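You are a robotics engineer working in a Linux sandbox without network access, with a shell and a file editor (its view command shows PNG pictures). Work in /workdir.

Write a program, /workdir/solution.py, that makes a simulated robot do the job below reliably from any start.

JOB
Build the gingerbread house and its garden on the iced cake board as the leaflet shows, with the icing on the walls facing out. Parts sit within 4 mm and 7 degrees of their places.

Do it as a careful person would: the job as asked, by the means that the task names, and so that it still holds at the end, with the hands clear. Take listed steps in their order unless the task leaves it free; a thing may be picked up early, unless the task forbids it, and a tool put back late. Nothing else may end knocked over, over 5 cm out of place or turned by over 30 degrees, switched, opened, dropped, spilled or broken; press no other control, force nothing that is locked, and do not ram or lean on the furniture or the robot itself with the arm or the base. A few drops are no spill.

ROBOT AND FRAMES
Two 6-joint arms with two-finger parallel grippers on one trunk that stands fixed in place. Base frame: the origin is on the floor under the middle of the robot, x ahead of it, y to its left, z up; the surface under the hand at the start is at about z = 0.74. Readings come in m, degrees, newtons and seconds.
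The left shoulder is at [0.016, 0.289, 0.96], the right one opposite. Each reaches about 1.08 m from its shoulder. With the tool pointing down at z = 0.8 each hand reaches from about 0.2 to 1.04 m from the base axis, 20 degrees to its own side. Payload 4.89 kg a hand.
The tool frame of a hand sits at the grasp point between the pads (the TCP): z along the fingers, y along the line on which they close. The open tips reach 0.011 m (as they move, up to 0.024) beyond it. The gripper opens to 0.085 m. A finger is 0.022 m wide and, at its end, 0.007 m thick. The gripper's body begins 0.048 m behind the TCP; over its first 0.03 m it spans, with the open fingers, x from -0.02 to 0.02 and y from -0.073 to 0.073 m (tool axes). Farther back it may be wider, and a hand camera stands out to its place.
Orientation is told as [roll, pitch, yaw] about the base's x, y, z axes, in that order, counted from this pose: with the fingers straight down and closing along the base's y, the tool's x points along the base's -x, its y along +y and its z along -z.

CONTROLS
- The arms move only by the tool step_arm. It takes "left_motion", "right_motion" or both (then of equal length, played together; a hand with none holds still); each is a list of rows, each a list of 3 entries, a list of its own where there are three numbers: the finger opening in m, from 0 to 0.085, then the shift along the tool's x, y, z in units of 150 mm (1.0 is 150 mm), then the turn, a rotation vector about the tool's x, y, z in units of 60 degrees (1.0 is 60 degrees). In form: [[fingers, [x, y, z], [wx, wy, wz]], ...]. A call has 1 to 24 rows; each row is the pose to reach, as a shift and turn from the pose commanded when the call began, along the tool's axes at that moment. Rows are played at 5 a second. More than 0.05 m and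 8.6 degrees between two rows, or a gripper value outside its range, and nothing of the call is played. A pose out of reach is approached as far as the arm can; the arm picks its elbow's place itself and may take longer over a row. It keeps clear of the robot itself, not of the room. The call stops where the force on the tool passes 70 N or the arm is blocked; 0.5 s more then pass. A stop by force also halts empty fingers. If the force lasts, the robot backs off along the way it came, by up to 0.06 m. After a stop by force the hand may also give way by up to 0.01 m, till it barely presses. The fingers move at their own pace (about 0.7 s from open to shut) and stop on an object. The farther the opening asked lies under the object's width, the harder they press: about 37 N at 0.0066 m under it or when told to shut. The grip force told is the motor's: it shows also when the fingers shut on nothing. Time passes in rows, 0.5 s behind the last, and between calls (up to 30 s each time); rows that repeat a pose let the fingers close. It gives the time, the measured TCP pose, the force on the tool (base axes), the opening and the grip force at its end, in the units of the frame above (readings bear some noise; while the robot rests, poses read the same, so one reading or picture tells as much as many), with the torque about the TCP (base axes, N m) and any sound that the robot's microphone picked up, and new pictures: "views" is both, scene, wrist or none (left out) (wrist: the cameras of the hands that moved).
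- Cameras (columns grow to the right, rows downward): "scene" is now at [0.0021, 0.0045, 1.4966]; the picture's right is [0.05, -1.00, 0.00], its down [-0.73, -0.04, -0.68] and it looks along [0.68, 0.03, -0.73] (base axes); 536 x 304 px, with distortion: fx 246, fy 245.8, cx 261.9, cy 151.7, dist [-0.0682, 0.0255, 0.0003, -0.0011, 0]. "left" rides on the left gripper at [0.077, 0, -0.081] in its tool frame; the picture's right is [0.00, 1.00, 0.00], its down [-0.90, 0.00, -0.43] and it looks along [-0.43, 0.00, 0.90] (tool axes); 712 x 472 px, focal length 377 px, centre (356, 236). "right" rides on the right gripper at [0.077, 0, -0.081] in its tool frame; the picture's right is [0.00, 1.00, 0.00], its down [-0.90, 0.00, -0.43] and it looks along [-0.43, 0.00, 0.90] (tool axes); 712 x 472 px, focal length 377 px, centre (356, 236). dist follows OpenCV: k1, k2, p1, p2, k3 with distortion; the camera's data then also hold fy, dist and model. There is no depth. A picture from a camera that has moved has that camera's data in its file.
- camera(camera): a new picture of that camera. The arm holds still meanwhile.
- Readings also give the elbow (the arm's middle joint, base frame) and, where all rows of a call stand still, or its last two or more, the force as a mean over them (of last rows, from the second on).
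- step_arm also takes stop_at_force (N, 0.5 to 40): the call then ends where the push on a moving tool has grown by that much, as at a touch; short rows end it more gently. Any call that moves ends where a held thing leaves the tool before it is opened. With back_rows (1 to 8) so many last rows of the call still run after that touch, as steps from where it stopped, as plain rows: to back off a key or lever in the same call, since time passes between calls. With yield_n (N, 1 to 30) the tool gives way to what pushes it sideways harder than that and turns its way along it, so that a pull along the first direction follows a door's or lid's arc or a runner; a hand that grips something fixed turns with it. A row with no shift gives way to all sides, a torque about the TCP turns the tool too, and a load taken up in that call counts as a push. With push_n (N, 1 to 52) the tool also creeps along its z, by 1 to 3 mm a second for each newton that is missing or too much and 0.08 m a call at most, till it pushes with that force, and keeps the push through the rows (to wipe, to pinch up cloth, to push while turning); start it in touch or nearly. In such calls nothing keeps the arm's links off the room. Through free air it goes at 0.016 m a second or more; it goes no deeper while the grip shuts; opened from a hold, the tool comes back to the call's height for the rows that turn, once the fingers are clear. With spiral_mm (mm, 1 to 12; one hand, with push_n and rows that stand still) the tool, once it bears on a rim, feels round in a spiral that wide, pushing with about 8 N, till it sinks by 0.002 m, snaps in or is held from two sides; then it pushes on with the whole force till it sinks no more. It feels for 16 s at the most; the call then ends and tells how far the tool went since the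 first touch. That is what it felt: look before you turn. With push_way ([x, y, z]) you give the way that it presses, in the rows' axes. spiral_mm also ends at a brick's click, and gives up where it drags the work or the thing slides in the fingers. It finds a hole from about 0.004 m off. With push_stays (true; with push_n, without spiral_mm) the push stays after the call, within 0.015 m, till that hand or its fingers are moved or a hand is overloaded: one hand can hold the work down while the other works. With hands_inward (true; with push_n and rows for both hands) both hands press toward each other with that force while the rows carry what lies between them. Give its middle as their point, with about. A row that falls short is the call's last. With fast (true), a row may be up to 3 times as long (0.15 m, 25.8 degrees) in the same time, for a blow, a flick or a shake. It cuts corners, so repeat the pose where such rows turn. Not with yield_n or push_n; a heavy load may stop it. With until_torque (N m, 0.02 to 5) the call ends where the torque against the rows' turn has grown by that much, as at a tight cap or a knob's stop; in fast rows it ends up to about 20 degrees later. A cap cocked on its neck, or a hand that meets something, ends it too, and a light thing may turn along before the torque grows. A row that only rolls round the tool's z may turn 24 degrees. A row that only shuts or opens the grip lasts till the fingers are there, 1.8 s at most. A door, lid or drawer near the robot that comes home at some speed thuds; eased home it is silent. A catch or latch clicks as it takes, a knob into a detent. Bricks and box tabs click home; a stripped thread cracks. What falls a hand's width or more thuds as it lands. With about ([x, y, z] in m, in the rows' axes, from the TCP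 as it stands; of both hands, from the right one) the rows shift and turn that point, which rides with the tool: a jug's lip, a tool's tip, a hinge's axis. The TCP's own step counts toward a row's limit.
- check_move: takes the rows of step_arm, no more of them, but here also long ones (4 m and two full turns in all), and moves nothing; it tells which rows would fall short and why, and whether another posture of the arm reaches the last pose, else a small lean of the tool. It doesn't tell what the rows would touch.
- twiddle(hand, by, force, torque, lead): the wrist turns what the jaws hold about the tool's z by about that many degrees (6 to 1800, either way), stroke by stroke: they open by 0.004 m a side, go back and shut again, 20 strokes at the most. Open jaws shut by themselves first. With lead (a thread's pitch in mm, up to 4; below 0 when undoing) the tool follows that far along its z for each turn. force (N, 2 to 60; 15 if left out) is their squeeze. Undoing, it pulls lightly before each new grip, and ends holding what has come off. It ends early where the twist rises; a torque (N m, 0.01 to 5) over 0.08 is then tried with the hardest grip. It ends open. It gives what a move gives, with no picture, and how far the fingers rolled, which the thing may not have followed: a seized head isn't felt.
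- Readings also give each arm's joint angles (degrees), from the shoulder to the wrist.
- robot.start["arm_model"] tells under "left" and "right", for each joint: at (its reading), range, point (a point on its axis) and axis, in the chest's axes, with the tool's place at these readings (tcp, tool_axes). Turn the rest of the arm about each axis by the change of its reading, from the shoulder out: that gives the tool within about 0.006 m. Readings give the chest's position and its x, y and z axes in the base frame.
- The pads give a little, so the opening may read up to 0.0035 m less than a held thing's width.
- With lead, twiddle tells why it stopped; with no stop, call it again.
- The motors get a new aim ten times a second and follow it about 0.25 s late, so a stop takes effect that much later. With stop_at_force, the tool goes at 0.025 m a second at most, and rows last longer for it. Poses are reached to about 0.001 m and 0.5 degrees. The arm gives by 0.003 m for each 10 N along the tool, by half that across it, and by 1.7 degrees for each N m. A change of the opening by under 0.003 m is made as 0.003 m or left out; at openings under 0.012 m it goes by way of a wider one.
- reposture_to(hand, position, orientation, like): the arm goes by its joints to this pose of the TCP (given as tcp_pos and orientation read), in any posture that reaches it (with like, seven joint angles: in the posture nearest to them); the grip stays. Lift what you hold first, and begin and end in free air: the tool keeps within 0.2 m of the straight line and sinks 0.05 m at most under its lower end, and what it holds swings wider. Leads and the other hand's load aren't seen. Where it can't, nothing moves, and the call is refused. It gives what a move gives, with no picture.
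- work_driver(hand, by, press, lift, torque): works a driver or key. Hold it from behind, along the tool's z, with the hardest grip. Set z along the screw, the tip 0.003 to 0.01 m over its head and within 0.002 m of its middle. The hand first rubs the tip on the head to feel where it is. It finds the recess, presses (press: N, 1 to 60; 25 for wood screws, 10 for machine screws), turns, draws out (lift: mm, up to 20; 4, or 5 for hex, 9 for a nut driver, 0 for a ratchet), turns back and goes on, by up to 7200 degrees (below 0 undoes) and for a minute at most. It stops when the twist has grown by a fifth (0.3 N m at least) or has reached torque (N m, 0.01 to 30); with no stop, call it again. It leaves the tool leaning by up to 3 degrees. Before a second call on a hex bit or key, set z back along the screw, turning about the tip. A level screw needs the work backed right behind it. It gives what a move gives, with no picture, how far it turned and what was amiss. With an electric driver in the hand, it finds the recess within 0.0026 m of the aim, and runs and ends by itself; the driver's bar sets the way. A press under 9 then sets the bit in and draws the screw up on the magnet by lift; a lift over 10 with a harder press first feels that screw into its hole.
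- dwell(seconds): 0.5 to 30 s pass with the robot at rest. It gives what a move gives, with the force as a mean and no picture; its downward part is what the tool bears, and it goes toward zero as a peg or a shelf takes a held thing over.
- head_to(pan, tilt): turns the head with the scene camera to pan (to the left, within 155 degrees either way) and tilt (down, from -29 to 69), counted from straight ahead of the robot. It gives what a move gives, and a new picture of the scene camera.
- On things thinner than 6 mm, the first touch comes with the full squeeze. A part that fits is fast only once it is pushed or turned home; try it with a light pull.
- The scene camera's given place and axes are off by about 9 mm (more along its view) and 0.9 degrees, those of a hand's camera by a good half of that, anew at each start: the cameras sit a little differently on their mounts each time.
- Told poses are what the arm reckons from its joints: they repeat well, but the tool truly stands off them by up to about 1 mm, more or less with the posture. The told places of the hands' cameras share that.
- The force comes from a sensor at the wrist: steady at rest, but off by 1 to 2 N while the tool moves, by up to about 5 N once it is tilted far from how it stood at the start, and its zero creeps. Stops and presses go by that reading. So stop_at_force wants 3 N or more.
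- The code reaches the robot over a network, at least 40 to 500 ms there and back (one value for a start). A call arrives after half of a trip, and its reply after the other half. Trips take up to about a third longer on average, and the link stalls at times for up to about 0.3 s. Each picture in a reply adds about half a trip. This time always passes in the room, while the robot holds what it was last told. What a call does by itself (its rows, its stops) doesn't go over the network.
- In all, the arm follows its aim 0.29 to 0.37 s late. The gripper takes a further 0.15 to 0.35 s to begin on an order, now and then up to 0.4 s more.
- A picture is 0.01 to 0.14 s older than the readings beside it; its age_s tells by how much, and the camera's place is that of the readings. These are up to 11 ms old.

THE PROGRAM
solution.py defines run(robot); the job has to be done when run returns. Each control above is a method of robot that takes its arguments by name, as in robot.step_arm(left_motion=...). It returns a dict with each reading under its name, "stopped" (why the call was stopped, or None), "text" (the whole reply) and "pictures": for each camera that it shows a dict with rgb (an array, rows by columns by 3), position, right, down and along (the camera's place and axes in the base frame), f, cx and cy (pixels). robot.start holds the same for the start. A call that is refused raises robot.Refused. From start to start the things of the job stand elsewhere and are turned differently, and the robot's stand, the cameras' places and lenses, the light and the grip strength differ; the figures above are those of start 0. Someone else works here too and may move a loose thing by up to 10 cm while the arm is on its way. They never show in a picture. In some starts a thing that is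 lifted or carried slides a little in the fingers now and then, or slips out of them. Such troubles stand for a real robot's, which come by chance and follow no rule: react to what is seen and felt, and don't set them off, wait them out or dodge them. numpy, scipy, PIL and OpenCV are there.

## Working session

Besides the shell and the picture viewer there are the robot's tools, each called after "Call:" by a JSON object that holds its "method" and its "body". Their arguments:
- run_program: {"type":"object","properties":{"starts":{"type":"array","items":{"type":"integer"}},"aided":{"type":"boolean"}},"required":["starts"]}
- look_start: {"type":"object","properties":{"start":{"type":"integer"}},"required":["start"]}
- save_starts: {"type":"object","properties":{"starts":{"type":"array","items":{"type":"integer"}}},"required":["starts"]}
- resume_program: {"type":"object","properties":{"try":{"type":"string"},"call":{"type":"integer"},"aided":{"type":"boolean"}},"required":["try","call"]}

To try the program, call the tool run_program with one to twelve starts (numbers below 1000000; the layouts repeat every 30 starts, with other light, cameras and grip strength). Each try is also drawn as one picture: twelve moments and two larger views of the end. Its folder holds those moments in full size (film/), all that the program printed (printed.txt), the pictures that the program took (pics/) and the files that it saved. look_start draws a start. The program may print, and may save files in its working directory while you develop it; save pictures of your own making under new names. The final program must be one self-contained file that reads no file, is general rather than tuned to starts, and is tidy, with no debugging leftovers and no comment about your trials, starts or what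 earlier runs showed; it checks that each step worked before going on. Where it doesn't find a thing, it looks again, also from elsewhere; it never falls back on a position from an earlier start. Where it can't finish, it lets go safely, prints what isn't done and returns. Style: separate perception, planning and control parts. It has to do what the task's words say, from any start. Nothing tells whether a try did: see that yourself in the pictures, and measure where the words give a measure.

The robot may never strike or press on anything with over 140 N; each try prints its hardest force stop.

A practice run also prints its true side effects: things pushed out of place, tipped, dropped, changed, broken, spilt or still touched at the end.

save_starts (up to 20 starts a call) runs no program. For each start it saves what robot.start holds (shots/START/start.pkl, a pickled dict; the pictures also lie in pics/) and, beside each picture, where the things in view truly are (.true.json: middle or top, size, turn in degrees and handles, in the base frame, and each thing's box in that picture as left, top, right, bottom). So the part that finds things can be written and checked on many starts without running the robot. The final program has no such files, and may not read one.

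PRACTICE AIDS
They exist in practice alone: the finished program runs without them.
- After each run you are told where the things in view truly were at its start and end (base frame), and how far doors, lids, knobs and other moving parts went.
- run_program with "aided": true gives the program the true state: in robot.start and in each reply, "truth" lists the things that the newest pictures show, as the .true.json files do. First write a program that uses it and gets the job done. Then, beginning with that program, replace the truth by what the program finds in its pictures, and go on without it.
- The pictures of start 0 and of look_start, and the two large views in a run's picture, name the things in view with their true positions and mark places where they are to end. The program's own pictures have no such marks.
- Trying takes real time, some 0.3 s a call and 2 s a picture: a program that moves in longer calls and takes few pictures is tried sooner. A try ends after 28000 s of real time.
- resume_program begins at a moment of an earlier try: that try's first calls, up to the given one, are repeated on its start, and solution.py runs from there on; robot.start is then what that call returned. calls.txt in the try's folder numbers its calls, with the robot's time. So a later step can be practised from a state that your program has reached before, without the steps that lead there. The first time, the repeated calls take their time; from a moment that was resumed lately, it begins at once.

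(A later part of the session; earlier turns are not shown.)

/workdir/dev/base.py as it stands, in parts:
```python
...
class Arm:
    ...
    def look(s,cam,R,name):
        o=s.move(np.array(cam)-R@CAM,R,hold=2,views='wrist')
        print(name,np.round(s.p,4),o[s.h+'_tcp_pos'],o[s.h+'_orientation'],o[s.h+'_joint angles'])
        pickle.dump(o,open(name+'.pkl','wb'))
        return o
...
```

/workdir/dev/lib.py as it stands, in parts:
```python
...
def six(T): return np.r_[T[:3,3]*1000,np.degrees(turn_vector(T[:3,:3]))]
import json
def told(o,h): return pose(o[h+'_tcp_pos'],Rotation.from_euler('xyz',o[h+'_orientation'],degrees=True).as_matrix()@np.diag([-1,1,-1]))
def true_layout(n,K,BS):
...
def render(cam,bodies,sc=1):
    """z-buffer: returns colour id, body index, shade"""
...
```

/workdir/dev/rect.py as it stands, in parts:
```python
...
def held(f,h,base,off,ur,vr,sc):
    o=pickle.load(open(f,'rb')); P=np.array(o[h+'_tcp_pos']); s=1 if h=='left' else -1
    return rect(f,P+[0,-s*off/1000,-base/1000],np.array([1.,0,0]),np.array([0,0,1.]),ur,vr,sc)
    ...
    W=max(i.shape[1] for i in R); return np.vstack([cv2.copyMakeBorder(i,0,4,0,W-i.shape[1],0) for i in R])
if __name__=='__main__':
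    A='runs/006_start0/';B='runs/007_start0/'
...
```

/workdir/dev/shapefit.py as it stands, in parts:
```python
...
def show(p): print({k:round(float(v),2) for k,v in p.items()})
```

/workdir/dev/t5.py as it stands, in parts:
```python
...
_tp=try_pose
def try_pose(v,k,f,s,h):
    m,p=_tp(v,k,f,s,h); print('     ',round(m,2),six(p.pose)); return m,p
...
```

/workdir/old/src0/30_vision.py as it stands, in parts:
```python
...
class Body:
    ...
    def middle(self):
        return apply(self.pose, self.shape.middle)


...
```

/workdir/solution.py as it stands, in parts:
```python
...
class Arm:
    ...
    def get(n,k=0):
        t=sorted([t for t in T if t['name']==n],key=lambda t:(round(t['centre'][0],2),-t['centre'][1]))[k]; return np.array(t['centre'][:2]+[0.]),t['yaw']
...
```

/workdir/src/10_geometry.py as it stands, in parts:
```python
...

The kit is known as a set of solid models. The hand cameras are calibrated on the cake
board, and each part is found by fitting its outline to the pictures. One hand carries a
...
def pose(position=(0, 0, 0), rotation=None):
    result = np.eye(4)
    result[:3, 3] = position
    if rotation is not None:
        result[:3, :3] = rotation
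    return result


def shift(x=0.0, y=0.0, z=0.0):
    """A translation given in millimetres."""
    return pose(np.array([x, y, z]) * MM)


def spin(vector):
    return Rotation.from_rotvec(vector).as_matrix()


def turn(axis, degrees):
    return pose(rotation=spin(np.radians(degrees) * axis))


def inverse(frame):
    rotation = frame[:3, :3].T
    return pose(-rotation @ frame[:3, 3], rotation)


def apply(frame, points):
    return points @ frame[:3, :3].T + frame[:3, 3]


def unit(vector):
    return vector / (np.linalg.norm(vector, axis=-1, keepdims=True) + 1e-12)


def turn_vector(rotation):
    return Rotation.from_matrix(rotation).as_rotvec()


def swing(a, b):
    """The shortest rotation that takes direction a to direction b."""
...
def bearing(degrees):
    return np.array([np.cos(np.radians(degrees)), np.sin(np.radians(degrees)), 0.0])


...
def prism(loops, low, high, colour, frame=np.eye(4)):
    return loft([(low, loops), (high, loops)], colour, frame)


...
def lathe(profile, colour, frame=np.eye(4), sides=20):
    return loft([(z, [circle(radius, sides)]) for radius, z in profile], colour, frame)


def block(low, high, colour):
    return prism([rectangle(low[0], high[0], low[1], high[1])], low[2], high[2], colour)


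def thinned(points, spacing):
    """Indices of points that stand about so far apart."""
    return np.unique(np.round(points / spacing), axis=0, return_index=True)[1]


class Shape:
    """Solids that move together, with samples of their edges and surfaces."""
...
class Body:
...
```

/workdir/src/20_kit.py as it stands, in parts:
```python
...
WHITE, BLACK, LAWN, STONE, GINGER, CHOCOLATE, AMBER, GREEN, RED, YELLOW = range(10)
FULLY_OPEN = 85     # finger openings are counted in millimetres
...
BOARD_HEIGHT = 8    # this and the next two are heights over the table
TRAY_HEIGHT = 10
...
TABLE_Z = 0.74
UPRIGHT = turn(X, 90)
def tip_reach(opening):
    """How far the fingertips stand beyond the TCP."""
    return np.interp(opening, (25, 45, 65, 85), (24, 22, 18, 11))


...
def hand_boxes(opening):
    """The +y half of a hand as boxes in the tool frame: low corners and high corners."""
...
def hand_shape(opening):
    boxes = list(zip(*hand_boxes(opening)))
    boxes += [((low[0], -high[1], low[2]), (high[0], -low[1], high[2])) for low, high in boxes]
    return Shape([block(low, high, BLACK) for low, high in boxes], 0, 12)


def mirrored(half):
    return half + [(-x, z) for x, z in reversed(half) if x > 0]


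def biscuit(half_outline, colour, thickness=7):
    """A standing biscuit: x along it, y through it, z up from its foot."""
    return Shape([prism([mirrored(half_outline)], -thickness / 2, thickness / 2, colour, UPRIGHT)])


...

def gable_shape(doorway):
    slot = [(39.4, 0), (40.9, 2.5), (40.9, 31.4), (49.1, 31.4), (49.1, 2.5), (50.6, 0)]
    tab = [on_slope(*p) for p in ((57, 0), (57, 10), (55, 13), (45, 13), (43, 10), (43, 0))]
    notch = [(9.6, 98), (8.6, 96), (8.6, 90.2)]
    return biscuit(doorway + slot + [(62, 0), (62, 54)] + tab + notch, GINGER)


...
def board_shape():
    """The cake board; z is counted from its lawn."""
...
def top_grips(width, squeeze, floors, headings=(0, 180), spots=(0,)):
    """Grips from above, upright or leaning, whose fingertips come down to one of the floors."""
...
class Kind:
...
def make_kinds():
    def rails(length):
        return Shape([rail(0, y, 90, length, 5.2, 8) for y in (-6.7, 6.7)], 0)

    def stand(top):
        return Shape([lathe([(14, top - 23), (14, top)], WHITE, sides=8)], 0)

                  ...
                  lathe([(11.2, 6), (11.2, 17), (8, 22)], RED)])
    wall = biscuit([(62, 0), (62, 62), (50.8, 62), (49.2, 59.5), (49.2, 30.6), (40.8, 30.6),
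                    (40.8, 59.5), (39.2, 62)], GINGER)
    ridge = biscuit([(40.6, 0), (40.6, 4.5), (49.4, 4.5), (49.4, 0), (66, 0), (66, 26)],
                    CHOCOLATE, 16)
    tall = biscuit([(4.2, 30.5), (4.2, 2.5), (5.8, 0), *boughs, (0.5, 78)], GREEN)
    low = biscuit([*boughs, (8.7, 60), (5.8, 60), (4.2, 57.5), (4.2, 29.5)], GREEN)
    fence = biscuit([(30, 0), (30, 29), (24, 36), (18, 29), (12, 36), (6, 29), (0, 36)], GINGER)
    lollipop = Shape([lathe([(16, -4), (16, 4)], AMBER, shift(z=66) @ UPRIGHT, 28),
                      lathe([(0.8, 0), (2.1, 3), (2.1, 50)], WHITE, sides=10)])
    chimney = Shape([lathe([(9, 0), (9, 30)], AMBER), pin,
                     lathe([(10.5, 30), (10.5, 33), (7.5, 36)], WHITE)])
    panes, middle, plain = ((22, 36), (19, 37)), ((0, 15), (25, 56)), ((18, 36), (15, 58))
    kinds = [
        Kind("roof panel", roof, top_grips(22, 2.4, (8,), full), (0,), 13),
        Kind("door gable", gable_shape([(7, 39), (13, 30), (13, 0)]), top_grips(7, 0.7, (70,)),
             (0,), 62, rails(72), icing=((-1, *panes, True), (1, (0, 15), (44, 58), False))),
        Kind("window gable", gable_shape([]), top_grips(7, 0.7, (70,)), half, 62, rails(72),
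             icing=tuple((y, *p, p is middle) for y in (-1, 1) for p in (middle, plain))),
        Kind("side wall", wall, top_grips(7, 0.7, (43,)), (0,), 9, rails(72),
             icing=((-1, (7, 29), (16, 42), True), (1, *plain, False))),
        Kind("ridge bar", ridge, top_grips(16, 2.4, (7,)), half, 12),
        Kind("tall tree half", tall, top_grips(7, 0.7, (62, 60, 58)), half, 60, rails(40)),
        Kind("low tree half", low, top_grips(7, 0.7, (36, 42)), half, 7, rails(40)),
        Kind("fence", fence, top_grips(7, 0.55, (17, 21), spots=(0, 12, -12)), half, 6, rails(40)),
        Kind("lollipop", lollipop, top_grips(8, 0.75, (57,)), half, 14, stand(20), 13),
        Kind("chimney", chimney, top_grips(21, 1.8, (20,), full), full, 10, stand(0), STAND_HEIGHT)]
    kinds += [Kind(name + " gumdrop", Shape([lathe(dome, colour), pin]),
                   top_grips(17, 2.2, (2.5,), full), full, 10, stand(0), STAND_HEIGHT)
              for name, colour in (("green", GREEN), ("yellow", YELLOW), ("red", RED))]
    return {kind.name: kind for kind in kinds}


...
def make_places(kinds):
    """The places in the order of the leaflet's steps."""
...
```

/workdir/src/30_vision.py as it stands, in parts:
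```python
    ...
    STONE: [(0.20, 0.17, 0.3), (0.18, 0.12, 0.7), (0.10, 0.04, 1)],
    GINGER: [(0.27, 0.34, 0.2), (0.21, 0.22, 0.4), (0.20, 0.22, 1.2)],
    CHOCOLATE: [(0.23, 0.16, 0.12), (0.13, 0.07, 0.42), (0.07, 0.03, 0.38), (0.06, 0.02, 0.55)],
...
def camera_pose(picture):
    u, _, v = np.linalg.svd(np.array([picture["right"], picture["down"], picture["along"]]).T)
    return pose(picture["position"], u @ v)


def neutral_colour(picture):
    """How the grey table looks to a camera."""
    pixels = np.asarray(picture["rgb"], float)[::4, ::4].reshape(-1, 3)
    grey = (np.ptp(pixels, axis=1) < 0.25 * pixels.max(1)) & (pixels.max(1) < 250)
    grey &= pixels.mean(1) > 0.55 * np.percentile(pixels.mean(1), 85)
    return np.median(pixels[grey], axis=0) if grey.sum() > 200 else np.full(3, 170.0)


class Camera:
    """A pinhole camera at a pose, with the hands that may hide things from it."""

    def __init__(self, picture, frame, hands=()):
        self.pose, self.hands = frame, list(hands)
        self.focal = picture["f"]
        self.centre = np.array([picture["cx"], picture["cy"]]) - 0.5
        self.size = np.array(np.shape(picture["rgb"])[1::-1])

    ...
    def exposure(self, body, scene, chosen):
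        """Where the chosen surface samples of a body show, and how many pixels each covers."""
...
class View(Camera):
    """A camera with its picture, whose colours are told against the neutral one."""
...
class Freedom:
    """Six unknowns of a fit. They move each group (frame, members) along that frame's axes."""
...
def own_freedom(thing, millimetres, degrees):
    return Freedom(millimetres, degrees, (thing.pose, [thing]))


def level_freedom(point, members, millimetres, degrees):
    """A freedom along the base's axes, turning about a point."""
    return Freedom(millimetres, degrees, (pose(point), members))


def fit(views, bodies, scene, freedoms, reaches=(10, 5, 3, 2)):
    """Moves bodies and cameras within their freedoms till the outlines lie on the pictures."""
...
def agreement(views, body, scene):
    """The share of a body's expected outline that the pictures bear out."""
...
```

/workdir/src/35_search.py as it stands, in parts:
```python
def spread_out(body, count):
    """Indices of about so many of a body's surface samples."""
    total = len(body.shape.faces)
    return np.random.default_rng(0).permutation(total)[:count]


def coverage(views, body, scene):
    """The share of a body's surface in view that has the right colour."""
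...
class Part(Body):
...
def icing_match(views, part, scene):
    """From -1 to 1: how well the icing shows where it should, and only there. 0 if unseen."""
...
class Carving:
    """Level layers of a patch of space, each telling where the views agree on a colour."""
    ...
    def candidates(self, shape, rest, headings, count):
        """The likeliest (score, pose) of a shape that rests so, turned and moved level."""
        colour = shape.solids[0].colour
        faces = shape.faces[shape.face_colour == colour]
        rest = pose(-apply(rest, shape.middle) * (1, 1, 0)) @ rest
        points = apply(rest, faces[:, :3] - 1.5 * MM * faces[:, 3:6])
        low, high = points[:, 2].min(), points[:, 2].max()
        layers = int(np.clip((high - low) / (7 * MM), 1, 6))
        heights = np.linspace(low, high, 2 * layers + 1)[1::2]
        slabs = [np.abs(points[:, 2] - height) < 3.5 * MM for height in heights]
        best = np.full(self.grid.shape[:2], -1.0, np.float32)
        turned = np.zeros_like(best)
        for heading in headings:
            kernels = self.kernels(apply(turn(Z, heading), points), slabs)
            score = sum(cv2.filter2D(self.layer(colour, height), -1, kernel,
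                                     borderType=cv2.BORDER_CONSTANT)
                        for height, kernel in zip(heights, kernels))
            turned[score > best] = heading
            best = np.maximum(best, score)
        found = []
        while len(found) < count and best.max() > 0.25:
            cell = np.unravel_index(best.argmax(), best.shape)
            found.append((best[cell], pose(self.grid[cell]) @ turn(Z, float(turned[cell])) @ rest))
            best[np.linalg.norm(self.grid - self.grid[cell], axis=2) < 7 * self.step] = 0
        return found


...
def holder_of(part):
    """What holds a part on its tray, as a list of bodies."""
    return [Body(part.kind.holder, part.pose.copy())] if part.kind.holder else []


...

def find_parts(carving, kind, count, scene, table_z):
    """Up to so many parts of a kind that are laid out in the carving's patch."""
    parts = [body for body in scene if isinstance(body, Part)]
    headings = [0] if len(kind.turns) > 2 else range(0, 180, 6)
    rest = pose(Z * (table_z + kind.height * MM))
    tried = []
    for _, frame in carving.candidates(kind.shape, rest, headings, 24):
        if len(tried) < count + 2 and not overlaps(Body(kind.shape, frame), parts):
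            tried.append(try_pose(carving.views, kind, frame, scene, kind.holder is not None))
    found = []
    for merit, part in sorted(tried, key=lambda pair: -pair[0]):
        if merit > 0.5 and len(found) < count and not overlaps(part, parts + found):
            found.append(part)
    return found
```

View /workdir/v/a.png

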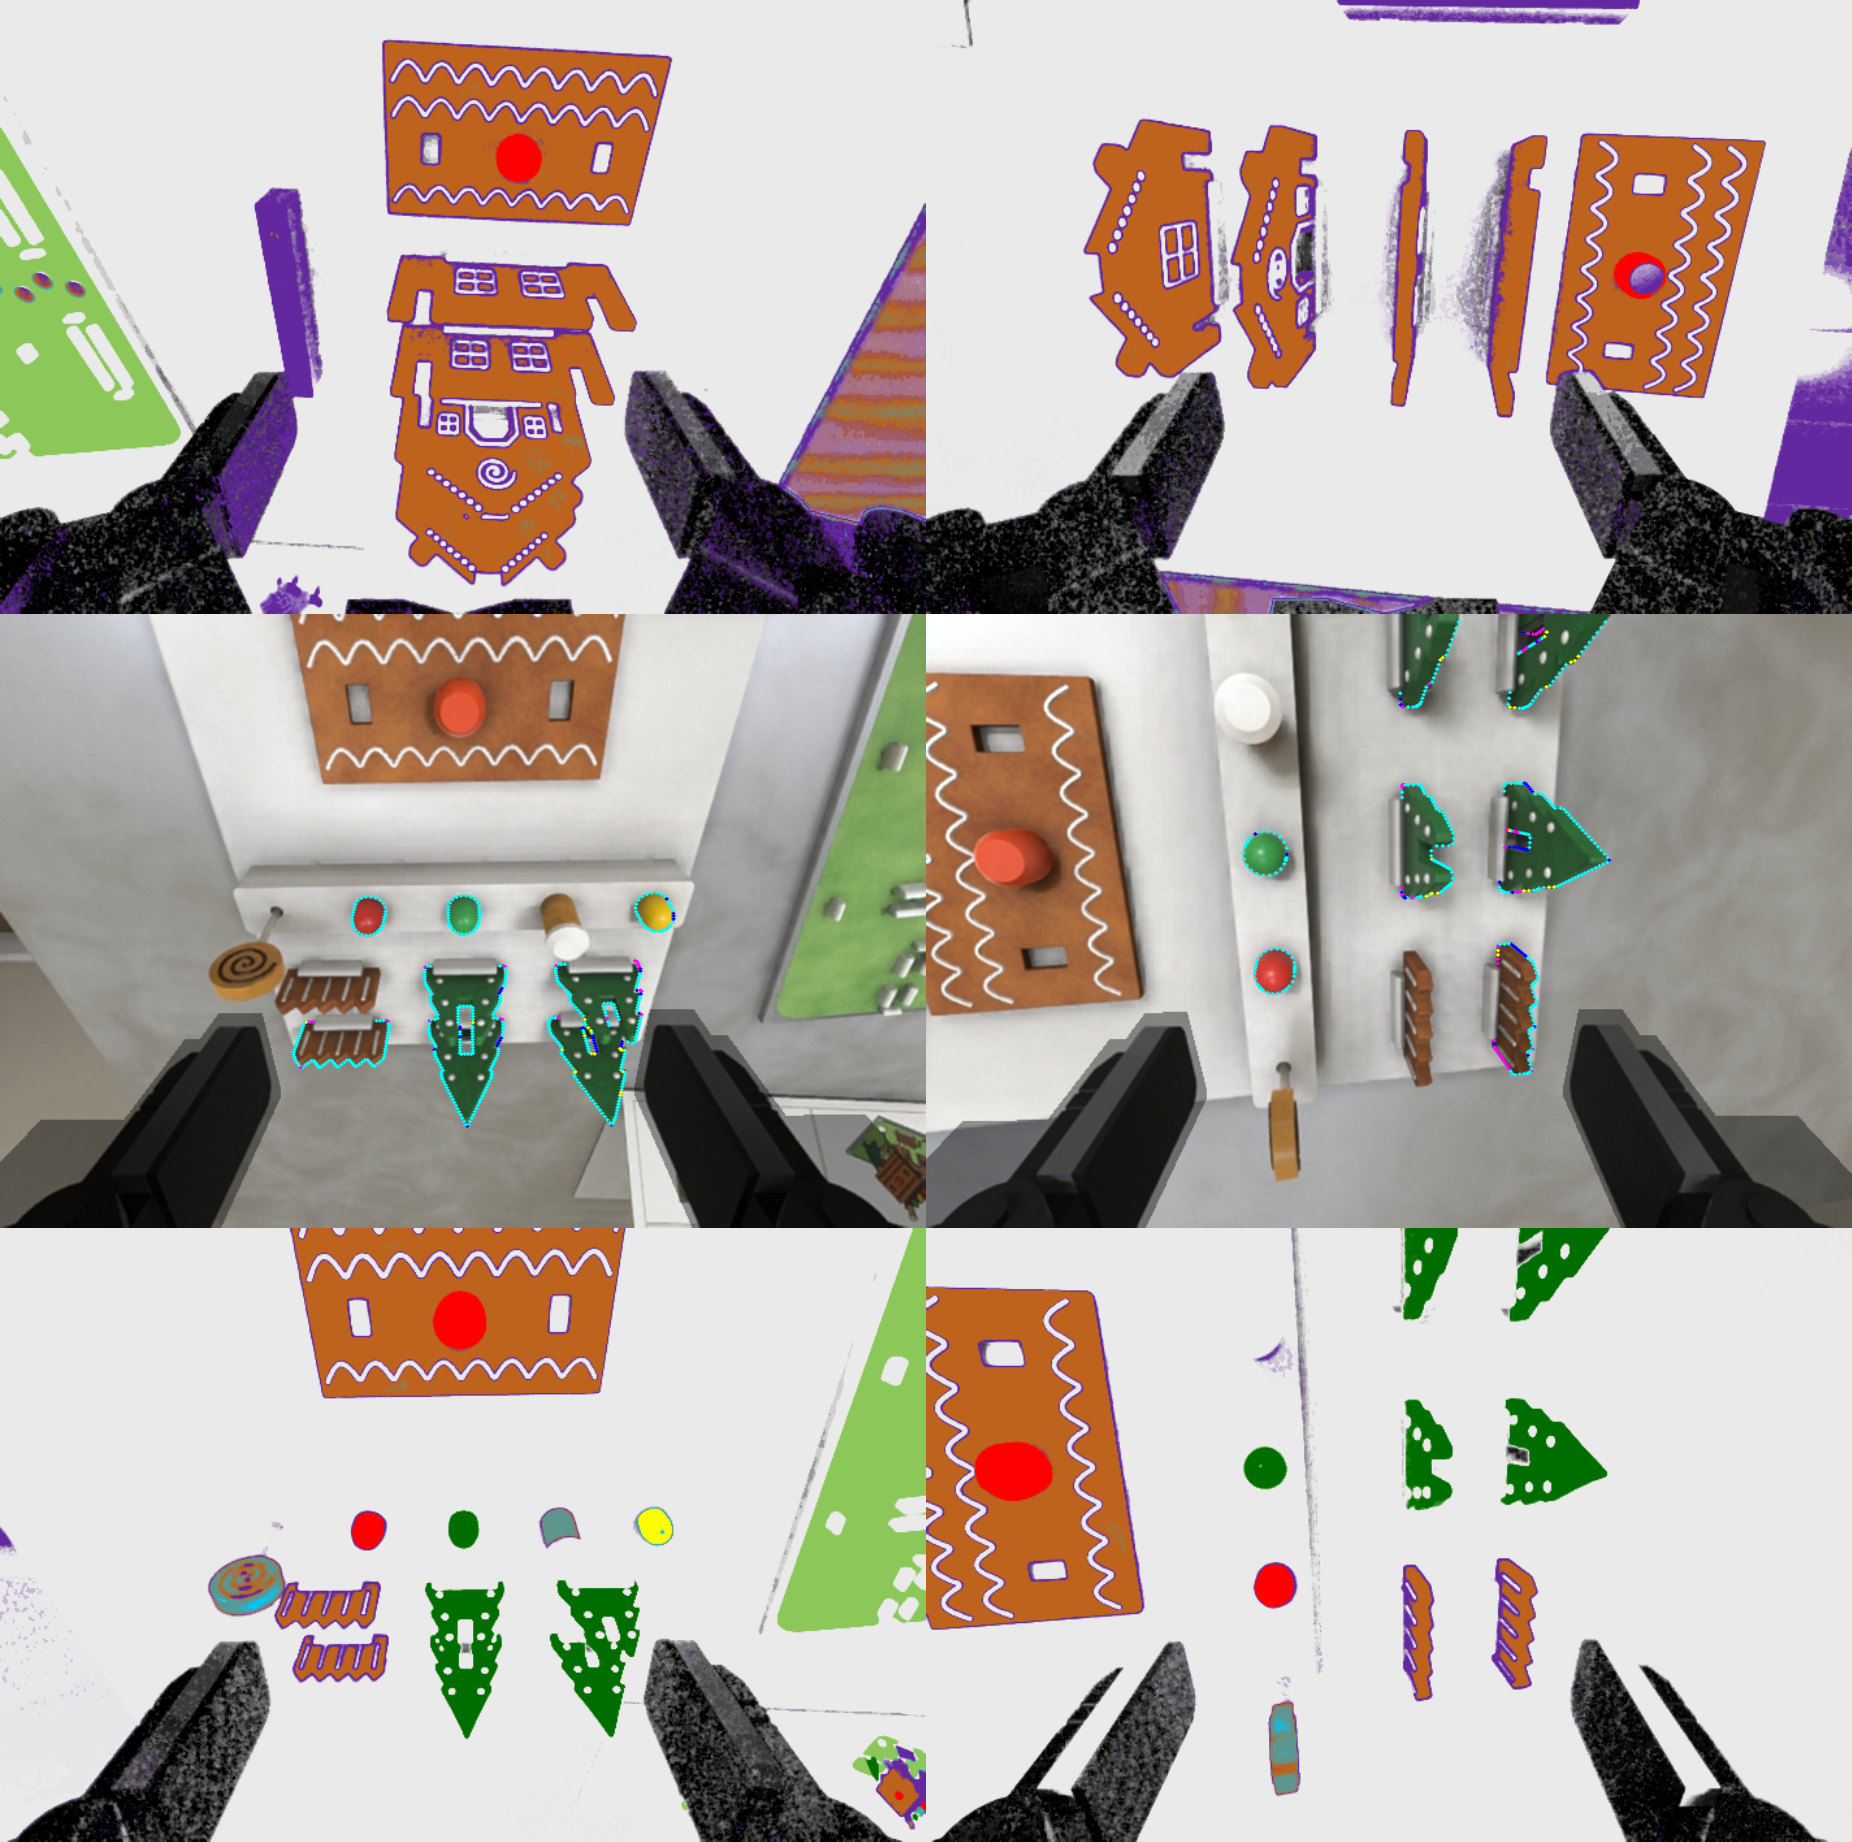

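```bash
cd /workdir; python - <<'E'
s=open('/workdir/src/30_vision.py').read()
s=s.replace("GINGER: [(0.27, 0.34, 0.2), (0.21, 0.22, 0.4), (0.20, 0.22, 1.2)],","GINGER: [(0.27, 0.34, 0.2), (0.21, 0.22, 0.4), (0.20, 0.24, 1.2), (0.14, 0.13, 0.8)],")
open('/workdir/src/30_vision.py','w').write(s)
s=open('/workdir/src/20_kit.py').read()
s=s.replace("lathe([(16, -4), (16, 4)], AMBER,","lathe([(16, -4), (16, 4)], GINGER,")
s=s.replace('''def biscuit(half_outline, colour, thickness=7):
    """A standing biscuit: x along it, y through it, z up from its foot."""
    return Shape([prism([mirrored(half_outline)], -thickness / 2, thickness / 2, colour, UPRIGHT)])
''','''def biscuit(half_outline, colour, thickness=7, trim=()):
    """A standing biscuit: x along it, y through it, z up from its foot."""
    slab = prism([mirrored(half_outline)], -thickness / 2, thickness / 2, colour, UPRIGHT)
    return Shape([slab, *trim])
''')
s=s.replace('''def gable_shape(doorway):
''','''def gable_shape(with_door):
    doorway = [(7, 39), (13, 30), (13, 0)] * with_door
    arch = mirrored([(7, 39.6), (14, 30), (14, 2), (17.4, 2), (17.4, 32.5), (8.8, 43.4)])
    trim = [prism([arch], 3.5, 4.6, WHITE, UPRIGHT)] * with_door
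''').replace("+ tab + notch, GINGER)","+ tab + notch, GINGER, trim=trim)")
s=s.replace('''        Kind("door gable", gable_shape([(7, 39), (13, 30), (13, 0)]), top_grips(7, 0.7, (70,)),
             (0,), 62, rails(72), icing=((-1, *panes, True), (1, (0, 15), (44, 58), False))),
        Kind("window gable", gable_shape([]), top_grips(7, 0.7, (70,)), half, 62, rails(72),
             icing=tuple((y, *p, p is middle) for y in (-1, 1) for p in (middle, plain))),
''','''        Kind("window gable", gable_shape(False), top_grips(7, 0.7, (70,)), half, 62, rails(72),
             icing=tuple((y, *p, p is middle) for y in (-1, 1) for p in (middle, plain))),
        Kind("door gable", gable_shape(True), top_grips(7, 0.7, (70,)), (0,), 62, rails(72),
             icing=((-1, *panes, True), (1, (0, 15), (44, 58), False))),
''')
open('/workdir/src/20_kit.py','w').write(s)
s=open('/workdir/src/35_search.py').read()
a=s.index('def try_pose'); b=s.index('def find_parts')
s=s[:a]+'''def merit(views, part, scene):
    """From 0 to about 1: how well the pictures bear out a part at its pose."""
    return (agreement(views, part, scene) * coverage(views, part, scene)
            * (1 + 0.3 * icing_match(views, part, scene)))


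def try_pose(views, kind, frame, scene, in_holder):
    """Fits a part near a pose, either way round; gives its merit and the part."""
    def fitted(start, reaches):
        part = Part(kind.shape, start, kind)
        tilt, rise = (1.5, 1) if in_holder else (8, 6)
        for stage in (reaches, (3, 2)):
            whole = scene + [part] + holder_of(part) * in_holder
            freedom = level_freedom(part.middle(), [part], (5, 5, rise), (tilt, tilt, 8))
            fit(views, [part], whole, [freedom], stage)
        return merit(views, part, whole), part

    results = [fitted(frame, (8, 5) if in_holder else (16, 12, 8, 5))]
    if 180 not in kind.turns and results[0][0] > 0.2:
        pivots = [pose()] + [pose(kind.shape.middle)] * int(abs(kind.shape.middle[1]) > 2 * MM)
        results += [fitted(results[0][1].pose @ pivot @ turn(Z, 180) @ inverse(pivot), ())
                    for pivot in pivots]
    return max(results, key=lambda result: result[0])


'''+s[b:]
s=s.replace("for merit, part in sorted","for score, part in sorted").replace("if merit > 0.5","if score > 0.45").replace("best.max() > 0.25","best.max() > 0.12")
s=s.replace("fit(views, [part], whole, [freedom], stage)","fit(views, [part], whole, [freedom], stage)")
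open('/workdir/src/35_search.py','w').write(s)
E
time python dev/t5.py | grep -v ' 0\.[012]'
```

```text
      0.87 [567.2  387.81 749.44   0.52  -0.19 -93.07]
      0.31 [555.24 405.09 748.87  -0.21  -0.19  86.94]
L roof panel 1 1.1
      0.9 [803.31 375.12 750.56  -0.04  -0.1   87.01]
L window gable 1 0.59
L door gable 1 0.73
      0.96 [683.79 381.58 749.98  -0.03  -0.08 -93.03]
      0.38 [687.08 402.68 750.13   1.53  -1.74 -93.  ]
L side wall 2 0.73
      0.9 [651.6  258.16 750.08  -0.48   0.45  -3.14]
      0.54 [637.23 258.91 750.1   -0.43   0.44  -3.12]
      0.51 [671.99 256.82 749.3   -0.31   1.23  -3.45]
L ridge bar 1 0.39
L tall tree half 0 0.31
R roof panel 1 0.42
      0.72 [ 812.46 -194.66  749.52   -1.72   -1.72   82.49]
      0.44 [ 757.21 -194.86  749.75    0.94    1.2    93.33]
      0.37 [ 759.01 -279.73  749.45   -0.03   -0.04   90.05]
R tall tree half 2 0.49
      0.68 [ 757.38 -194.95  750.12    0.83    1.41   92.37]
R low tree half 2 0.48
      0.68 [ 811.   -365.41  748.93   -3.35   -2.4    90.02]
      0.63 [ 758.91 -365.12  749.32   -0.15   -0.09   90.02]
      0.31 [ 811.25 -377.93  748.78   -3.14   -2.05   89.9 ]
R fence 2 0.39
      0.79 [ 693.94 -379.5   752.6     1.4     0.83   90.01]
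      0.32 [ 598.7  -256.18  753.     -0.29   -0.22   92.69]
R lollipop 1 0.34
      0.83 [ 693.83 -279.59  773.33   -0.17    0.59   -0.01]
      0.82 [ 693.79 -329.8   773.04   -0.94    0.39   -0.35]
real	0m8.201s
user	0m8.673s
sys	0m0.172s
```

```bash
cd /workdir; tail -42 solution.py; cut -c1-260 runs/009_start1/printed.txt | head -30; cut -c1-260 runs/009_start3/printed.txt | head -30
```

```text
        o=s.r.step_arm(**{s.h+'_motion':rows},**kw)
        s.p,s.R=p,R
        if o['stopped']: print('STOP',o['stopped']); s.sync(o)
        elif np.linalg.norm(np.array(o[s.h+'_tcp_pos'])-p)>0.003: print('SHORT',p,o[s.h+'_tcp_pos'],o['text'][:300]); s.sync(o)
        return o
    def look(s,cam,R,name):
        o=s.move(np.array(cam)-R@CAM,R,hold=2,views='wrist')

        pickle.dump(o,open(name+'.pkl','wb'))
        return o
ALONG=np.array([-0.4305,0,0.9026])
def view(A,target,dist,yaw,pitch,name,roll=0):
    R=ori(roll,pitch,yaw)
    return A.look(np.array(target)-R@ALONG*dist,R,name)
def run(robot):
    L=Arm(robot,'left'); R=Arm(robot,'right')
    T=robot.start['truth']
    def get(n,k=0):
        t=sorted([t for t in T if t['name']==n],key=lambda t:(round(t['centre'][0],2),-t['centre'][1]))[k]; return np.array(t['centre'][:2]+[0.]),t['yaw']
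    def seq(a,b):
        o=robot.step_arm(left_motion=[[w/1000,[0,0,0],[0,0,0]] for w in a],right_motion=[[w/1000,[0,0,0],[0,0,0]] for w in b])
        L.open=a[-1]/1000; R.open=b[-1]/1000
        return f"{o['left_opening']*1000:.1f}/{o['left_gripper_force']}", f"{o['right_opening']*1000:.1f}/{o['right_gripper_force']}"+str(o.get('heard') or '')
    print('shut',seq([0,0],[0,0]))
    b,_=get('iced cake board'); w,_=get('window gable')
    L.open=0.085
    L.look([w[0]-0.16,b[1]+0.02,1.05],ori(0,-40,0),'leaf')
    low,ly=get('low tree half')
    def go(A,p,yaw,z,op):
        A.move(A.p*[1,1,0]+[0,0,max(0.92,A.p[2])]); A.move(p+[0,0,0.92],ori(0,0,yaw),op=op); A.move(p+[0,0,z],step=0.02)
    def trial(name,sets):
        for pa,a,pb,b,n in sets:
            out=[]
            for k in range(n):
                out.append(seq([a,a],[b,b])); seq([pa],[pb])
            print(name[0],pa,a,' '.join(o[0] for o in out),'  ',name[1],pb,b,' '.join(o[1] for o in out))
    go(L,*get('door gable'),0.846,0.02); go(R,low+[0,-0.17,0],ly,0.795,0.02)
    trial(('door','fence'),[(20,6.5,20,6.5,4),(13,6.2,13,6.2,4),(20,6.2,20,6.2,4),(13,5.9,13,5.9,4),(20,5.9,20,5.9,4),(13,5.6,13,5.6,3)])
    go(L,*get('window gable'),0.846,0.02); go(R,*get('swirl lollipop'),0.836,0.02)
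    trial(('window','lolli'),[(14,6.5,14,8,3),(14,6.2,14,7.6,3),(14,5.9,14,7.3,3),(14,5.6,14,7,3)])
    go(L,*get('side wall'),0.814,0.02); go(R,*get('wafer chimney'),0.816,0.032)
    trial(('wall','chim'),[(14,6.2,30,20,3),(14,5.9,30,19.6,3),(14,5.6,30,19.2,3)])
shut ('0.0/26.1', '0.0/25.9')
door 20 6.5 6.8/3.8 6.8/3.0 6.8/2.8 6.8/3.1    fence 20 6.5 6.8/3.4 6.8/3.6 6.8/3.0 6.8/3.8
door 13 6.2 6.8/3.1 6.8/3.0 6.8/2.9 6.8/3.3    fence 13 6.2 6.8/3.7 6.8/3.3 6.8/3.3 6.8/2.9
door 20 6.2 6.8/2.7 6.8/2.9 6.8/3.1 6.8/2.6    fence 20 6.2 6.8/3.1 6.8/3.6 6.8/2.8 6.8/3.2
door 13 5.9 6.8/3.6 6.8/2.4 6.8/3.2 6.8/3.1    fence 13 5.9 6.8/3.7 6.8/3.4 6.8/3.5 6.8/3.5
door 20 5.9 6.8/2.9 6.8/3.1 6.8/3.1 6.8/3.6    fence 20 5.9 6.8/3.4 6.8/3.6 6.8/3.2 6.8/3.7
door 13 5.6 6.5/26.1 5.9/27.5 5.9/27.6    fence 13 5.6 8.7/9.4crash 4.7/0.0 5.6/0.0
window 14 6.5 6.8/2.8 6.8/3.6 6.8/3.5    lolli 14 8 8.1/1.6 8.1/1.5 8.1/1.1
window 14 6.2 6.8/4.2 6.8/4.4 6.8/4.2    lolli 14 7.6 8.1/0.6 8.1/0.0 8.1/0.0
window 14 5.9 6.8/3.5 6.8/3.8 6.8/3.7    lolli 14 7.3 8.1/0.0 8.4/0.1 7.7/3.1
window 14 5.6 6.8/3.9 6.8/3.6 6.8/3.6    lolli 14 7 8.1/0.7 8.1/0.8 7.7/1.3
wall 14 6.2 6.8/3.9 6.8/4.6 7.1/0.1    chim 30 20 20.8/2.8 20.8/1.1 20.8/2.4
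wall 14 5.9 5.6/25.2 6.5/0.8 6.5/0.1    chim 30 19.6 20.8/2.9 20.8/2.3 20.8/3.2
wall 14 5.6 5.9/3.6 6.5/0.8 6.5/0.1    chim 30 19.2 20.8/3.6 20.8/3.3 20.8/3.1
shut ('0.0/32.0', '0.0/34.8')
door 20 6.5 7.2/0.7 6.8/2.9 6.8/4.4 6.8/4.6    fence 20 6.5 6.8/3.8 6.8/4.2 6.8/3.8 6.8/4.4
door 13 6.2 6.8/5.1 6.8/4.9 6.8/5.2 6.8/4.6    fence 13 6.2 6.8/4.2 6.8/4.4 6.8/4.2 6.8/4.2
door 20 6.2 6.8/5.3 6.8/5.0 6.8/4.6 6.8/5.2    fence 20 6.2 6.8/4.2 6.8/4.2 6.8/4.0 6.8/4.4
door 13 5.9 6.8/5.9 6.8/5.0 6.8/5.5 6.8/5.4    fence 13 5.9 6.8/4.5 6.8/4.1 6.8/4.8 6.8/4.2
door 20 5.9 6.8/5.2 6.8/5.1 6.8/5.5 6.8/5.4    fence 20 5.9 6.8/3.8 6.8/3.9 6.8/4.4 6.8/4.7
door 13 5.6 6.8/5.2 6.8/5.6 6.8/5.9    fence 13 5.6 13.6/43.0crash 6.4/0.3 4.8/0.0
window 14 6.5 7.2/0.0 7.2/0.2 6.8/2.7    lolli 14 8 8.0/1.5 8.0/0.6 8.0/0.2
window 14 6.2 6.8/4.2 6.8/4.8 6.8/5.7    lolli 14 7.6 8.0/0.0 8.0/0.1 8.0/0.0
window 14 5.9 6.8/5.6 6.8/5.6 6.8/5.2    lolli 14 7.3 7.6/4.1 8.0/2.5 8.0/1.5
window 14 5.6 6.8/5.8 6.8/5.1 6.8/5.2    lolli 14 7 8.0/0.8 8.0/0.8 6.8/24.7
wall 14 6.2 6.8/4.4 7.2/0.5 6.8/2.5    chim 30 20 20.8/1.2 20.8/0.7 20.8/3.0
wall 14 5.9 6.8/4.4 6.8/5.6 5.6/33.0    chim 30 19.6 20.8/4.0 20.8/3.9 20.8/3.9
wall 14 5.6 6.0/0.6 6.4/0.1 6.4/0.0    chim 30 19.2 20.8/4.4 20.8/4.0 20.8/3.8
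```

```bash
cd /workdir; python - <<'E'
s=open('/workdir/src/20_kit.py').read()
s=s.replace('Kind("lollipop", lollipop, top_grips(8, 0.75, (57,)), half','Kind("lollipop", lollipop, top_grips(32, 2.4, (57,), (90, 270)), half')
open('/workdir/src/20_kit.py','w').write(s)
E
cat > src/38_world.py <<'E'
class World:
    """What is known of the table: the board, the parts yet to use and those built in."""

    def __init__(self):
        self.kinds = make_kinds()
        self.places = make_places(self.kinds)
        self.board = Body(board_shape(), None)
        self.stock, self.holders, self.built = [], [], {}

    @property
    def table_z(self):
        return self.board.pose[2, 3] - BOARD_HEIGHT * MM

    def site(self):
        return [self.board, *self.built.values()]

    def scene(self):
        return [*self.site(), *self.holders, *self.stock]

    def lacking(self, kind):
        wanted = sum(place.kind is kind and place not in self.built for place in self.places)
        return wanted - sum(part.kind is kind for part in self.stock)

    def seat(self, place):
        """Where a part has to go, given how the parts that carry it really stand."""
        planned = self.board.pose @ place.pose
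        if not place.supports or not all(support in self.built for support in place.supports):
            return planned
        cloud, joints, moved = apply(planned, place.kind.shape.cloud), [], []
        for support in place.supports:
            actual = self.built[support].pose
            ideal = nearest_turn(support.kind, self.board.pose @ support.pose, actual)
            near = cKDTree(apply(ideal, support.kind.shape.cloud)).query(cloud)[0] < 4 * MM
            joints.append(cloud[near].mean(0) + 10 * MM * np.array([X, Y, -X, -Y]))
            moved.append(apply(actual @ inverse(ideal), joints[-1]))
        joints, moved = np.vstack(joints), np.vstack(moved)
        a, b = joints - joints.mean(0), moved - moved.mean(0)
        twist = np.degrees(np.arctan2(np.cross(a, b)[:, 2].sum(), np.sum(a * b)))
        return pose(moved.mean(0)) @ turn(Z, twist) @ pose(-joints.mean(0)) @ planned

    def misfit(self, place, part):
        """How far (mm, degrees) a part is from its place on the board."""
        ideal = nearest_turn(part.kind, self.board.pose @ place.pose, part.pose)
        middle = pose(part.shape.middle)
        distance, angle = gap(ideal @ middle, part.pose @ middle)
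        return distance / MM, angle


def nearest_turn(kind, target, actual):
    """Of the poses that are as good as the target for this kind, the nearest to the actual one."""
    if len(kind.turns) > 2:
        return pose(target[:3, 3], swing(actual[:3, 2], target[:3, 2]) @ actual[:3, :3])
    return min((target @ turn(Z, angle) for angle in kind.turns), key=lambda t: gap(t, actual)[1])


def board_candidate(views, shape, centre, reach, height):
    """Where the lawn seems to lie, but for a half turn; None if it doesn't show."""
    carving = Carving(views, centre, reach, 6 * MM)
    found = carving.candidates(shape, pose(Z * height), range(0, 180, 3), 1)
    return found[0][1] if found and found[0][0] > 0.3 else None


E
cat > src/40_planning.py <<'E'
# ======================================================================================
# Planning
# ======================================================================================

ROLL_LIMIT = 166        # degrees that the wrist may roll either way
AMPLE = 40              # clearances are counted in millimetres, and only up to this
HOVER = 12              # a carried part first stops so far short of meeting anything


class Kinematics:
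    """The reach and the bulk of one arm, elbow up."""

    def __init__(self, model, chest):
        points = apply(chest, np.array(model["point"]))
        axes = np.array(model["axis"]) @ chest[:3, :3].T
        wrist = points[5] + axes[5] * ((points[6] - points[5]) @ axes[5])
        self.base = points[0]
        joints = np.array([points[1], points[3], points[4], wrist]) - self.base
        self.offsets = joints @ axes[1]
        in_plane = joints - np.outer(self.offsets, axes[1])
        self.upper, self.fore, self.wrist = np.linalg.norm(np.diff(in_plane, axis=0), axis=1)
        self.hand = np.linalg.norm(apply(chest, np.array(model["tcp"])) - wrist)

    def posture(self, position, direction):
        """The wrist's middle, the normal of the arm's plane, and the wrist's forward axis."""
        wrist = position - self.hand * direction - self.base
        aside = np.arcsin(np.clip(self.offsets[3] / np.hypot(*wrist[:2]), -1, 1))
        normal = bearing(np.degrees(np.arctan2(wrist[1], wrist[0]) - aside) + 90)
        return wrist, normal, unit(np.cross(direction, normal))

    def roll(self, frame):
        forward = self.posture(frame[:3, 3], frame[:3, 2])[2]
        return np.degrees(np.arctan2(-forward @ frame[:3, 1], -forward @ frame[:3, 0]))

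    def tool(self, position, direction, roll):
        """The tool's pose for a place, a direction of the fingers and a roll of the wrist."""
        forward = self.posture(position, direction)[2]
        axes = np.array([-forward, np.cross(forward, direction), direction]).T
        return pose(position, axes) @ turn(Z, -roll)

    def forearm_end(self, frame):
        wrist, normal, forward = self.posture(frame[:3, 3], frame[:3, 2])
        return wrist - self.wrist * forward - self.offsets[3] * normal, normal

    def slack(self, frame):
        """How many millimetres farther the arm could stretch with its elbow still bent."""
        return (self.upper + self.fore - np.linalg.norm(self.forearm_end(frame)[0])) / MM - 6

    def reaches(self, frame):
        end, normal = self.forearm_end(frame)
        return (self.slack(frame) > 0 and np.linalg.norm(end) > 0.16
                and abs(frame[:3, 2] @ normal) < 0.93 and abs(self.roll(frame)) < ROLL_LIMIT + 6)

    def spheres(self, frame):
        """Centres and radii of spheres that fill the arm."""
        end, normal = self.forearm_end(frame)
        span = np.linalg.norm(end)
        along = (span ** 2 + self.upper ** 2 - self.fore ** 2) / (2 * span)
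        out = np.sqrt(max(0, self.upper ** 2 - along ** 2))
        elbow = along * unit(end) + out * np.cross(unit(end), normal)
        inner, outer, _, last = np.outer(self.offsets, normal)
        wrist = frame[:3, 3] - self.hand * frame[:3, 2] - self.base
        links = [(inner, elbow + inner, 0.075, 6), (elbow + outer, end + outer, 0.055, 9),
                 (end + outer, end + last, 0.06, 4), (end + last, wrist, 0.06, 3),
                 (wrist, wrist + 0.07 * frame[:3, 2], 0.05, 3)]
        centres = np.vstack([np.linspace(a, b, count) for a, b, _, count in links]) + self.base
        return centres, np.concatenate([[radius] * count for *_, radius, count in links])


def box_distance(points, opening):
    """The distance (mm) of each point, given in the tool frame, from the hand."""
    low, high = hand_boxes(opening)
    points = (points / MM)[:, None]
    points[..., 1] = np.abs(points[..., 1])
    outside = np.maximum(0, np.maximum(low - points, points - high))
    return np.sqrt(np.min(np.sum(outside ** 2, axis=2), axis=1, initial=np.inf))


@dataclass
class Stance:
    """An arm at a pose, as something to keep clear of."""
    kinematics: Kinematics
    frame: np.ndarray
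    opening: float

    def spheres(self):
        centres, radii = self.kinematics.spheres(self.frame)
        hand = apply(self.frame, hand_shape(self.opening).cloud)
        return np.vstack([centres, hand]), np.r_[radii, np.zeros(len(hand))]


class Room:
    """The free space for one arm: over the table, round the things on it, and not behind them."""

    def __init__(self, world, kinematics, stances=(), without=(), headroom=TRAY_HEIGHT):
        self.kinematics = kinematics
        self.floor = world.table_z + headroom * MM
        points = np.vstack([body.cloud() for body in world.scene() if body not in without])
        self.points = points[points[:, 2] > world.table_z + TRAY_HEIGHT * MM]
        self.tree = cKDTree(self.points)
        spheres = [stance.spheres() for stance in stances] + [(np.zeros((1, 3)), [0])]
        self.centres, self.radii = (np.concatenate(column) for column in zip(*spheres))
        outline = np.vstack([body.cloud()[::7] for body in [world.board, *world.holders]])
        self.lanes = np.arange(-1, 1, 0.02)
        sideways = np.maximum(0, np.abs(self.lanes[:, None] - outline[:, 1]) - 0.08)
        self.back = np.max(outline[:, 0] - np.minimum(sideways, 0.04), axis=1) + 0.055
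        self.back += np.maximum(0, np.abs(self.lanes - world.board.pose[1, 3]) - 0.33) * 2
        self.table_z = world.table_z

    def before_back(self, points):
        """How far (m) points are from the leaflet's space, which leans back behind the kit."""
        height = points[:, 2] - self.table_z
        ahead = np.interp(points[:, 1], self.lanes, self.back) + 0.3 * height - points[:, 0]
        return np.maximum(ahead, height - 0.3)

    def clearance(self, frame, opening, load=None):
        """The least room (mm) round an arm at a pose; load is a cloud in the tool frame."""
        local = apply(inverse(frame), self.points)
        local = local[(local[:, 2] < 0.065) & (np.abs(local[:, 1]) < 0.115)
                      & (np.abs(local[:, 0] - 0.02) < 0.12)]
        centres, radii = self.kinematics.spheres(frame)
        corners = apply(frame, hand_shape(opening).corners)
        to_other = np.linalg.norm(centres[:, None] - self.centres, axis=2) - self.radii
        beside = box_distance(apply(inverse(frame), self.centres), opening) * MM - self.radii
        gaps = [box_distance(local, opening) * MM, corners[:, 2] - self.floor,
                self.before_back(corners) + 0.01, self.before_back(centres) - radii + 0.01,
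                self.tree.query(centres, distance_upper_bound=0.13)[0] - radii - 0.01,
                centres[:, 2] - radii - self.floor - 0.01,
                to_other.min(1) - radii - 0.02, beside - 0.02]
        if load is not None:
            load = apply(frame, load)
            to_other = np.linalg.norm(load[::6, None] - self.centres, axis=2) - self.radii
            gaps += [self.tree.query(load, distance_upper_bound=AMPLE * MM)[0],
                     load[:, 2] - self.floor, self.before_back(load) + 0.01, to_other - 0.01]
        return min(np.min(values, initial=AMPLE * MM) for values in gaps) / MM


def sweep(kinematics, start, end, step):
    """Poses along a straight line; the wrist rolls the way that stays within its limits."""
    rolls = kinematics.roll(start), kinematics.roll(end)

    def at(share):
        place, direction = (start[:3, k] + share * (end[:3, k] - start[:3, k]) for k in (3, 2))
        return kinematics.tool(place, unit(direction), rolls[0] + share * (rolls[1] - rolls[0]))

    probes = [at(share) for share in np.linspace(0, 1, 9)]
    distance, angle = np.max([gap(a, b) for a, b in zip(probes, probes[1:])], axis=0) * 8
    count = int(max(distance / (step * MM), angle / (step * 0.17))) + 1
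    return [at((k + 1) / count) for k in range(count)]


def route(room, start, goal, openings, load=None):
    """The corners of the lowest free way from start to goal, or None."""
    kinematics = room.kinematics
    ends = [(frame[:3, 3], room.clearance(frame, opening, load))
            for frame, opening in zip((start, goal), openings)]

    def free(a, b, opening):
        frames = sweep(kinematics, a, b, 22)
        for frame in frames[1::2] + frames[::2]:
            wanted = min(18, *(0.7 * room_there - 1 + 200 * np.linalg.norm(frame[:3, 3] - place)
                               for place, room_there in ends))
            if not kinematics.reaches(frame) or room.clearance(frame, opening, load) < wanted:
                return False
        return True

    def above(frame, height):
        frame = pose(Z * max(0, height - frame[2, 3])) @ frame
        inward = unit((kinematics.base - frame[:3, 3]) * (1, 1, 0))
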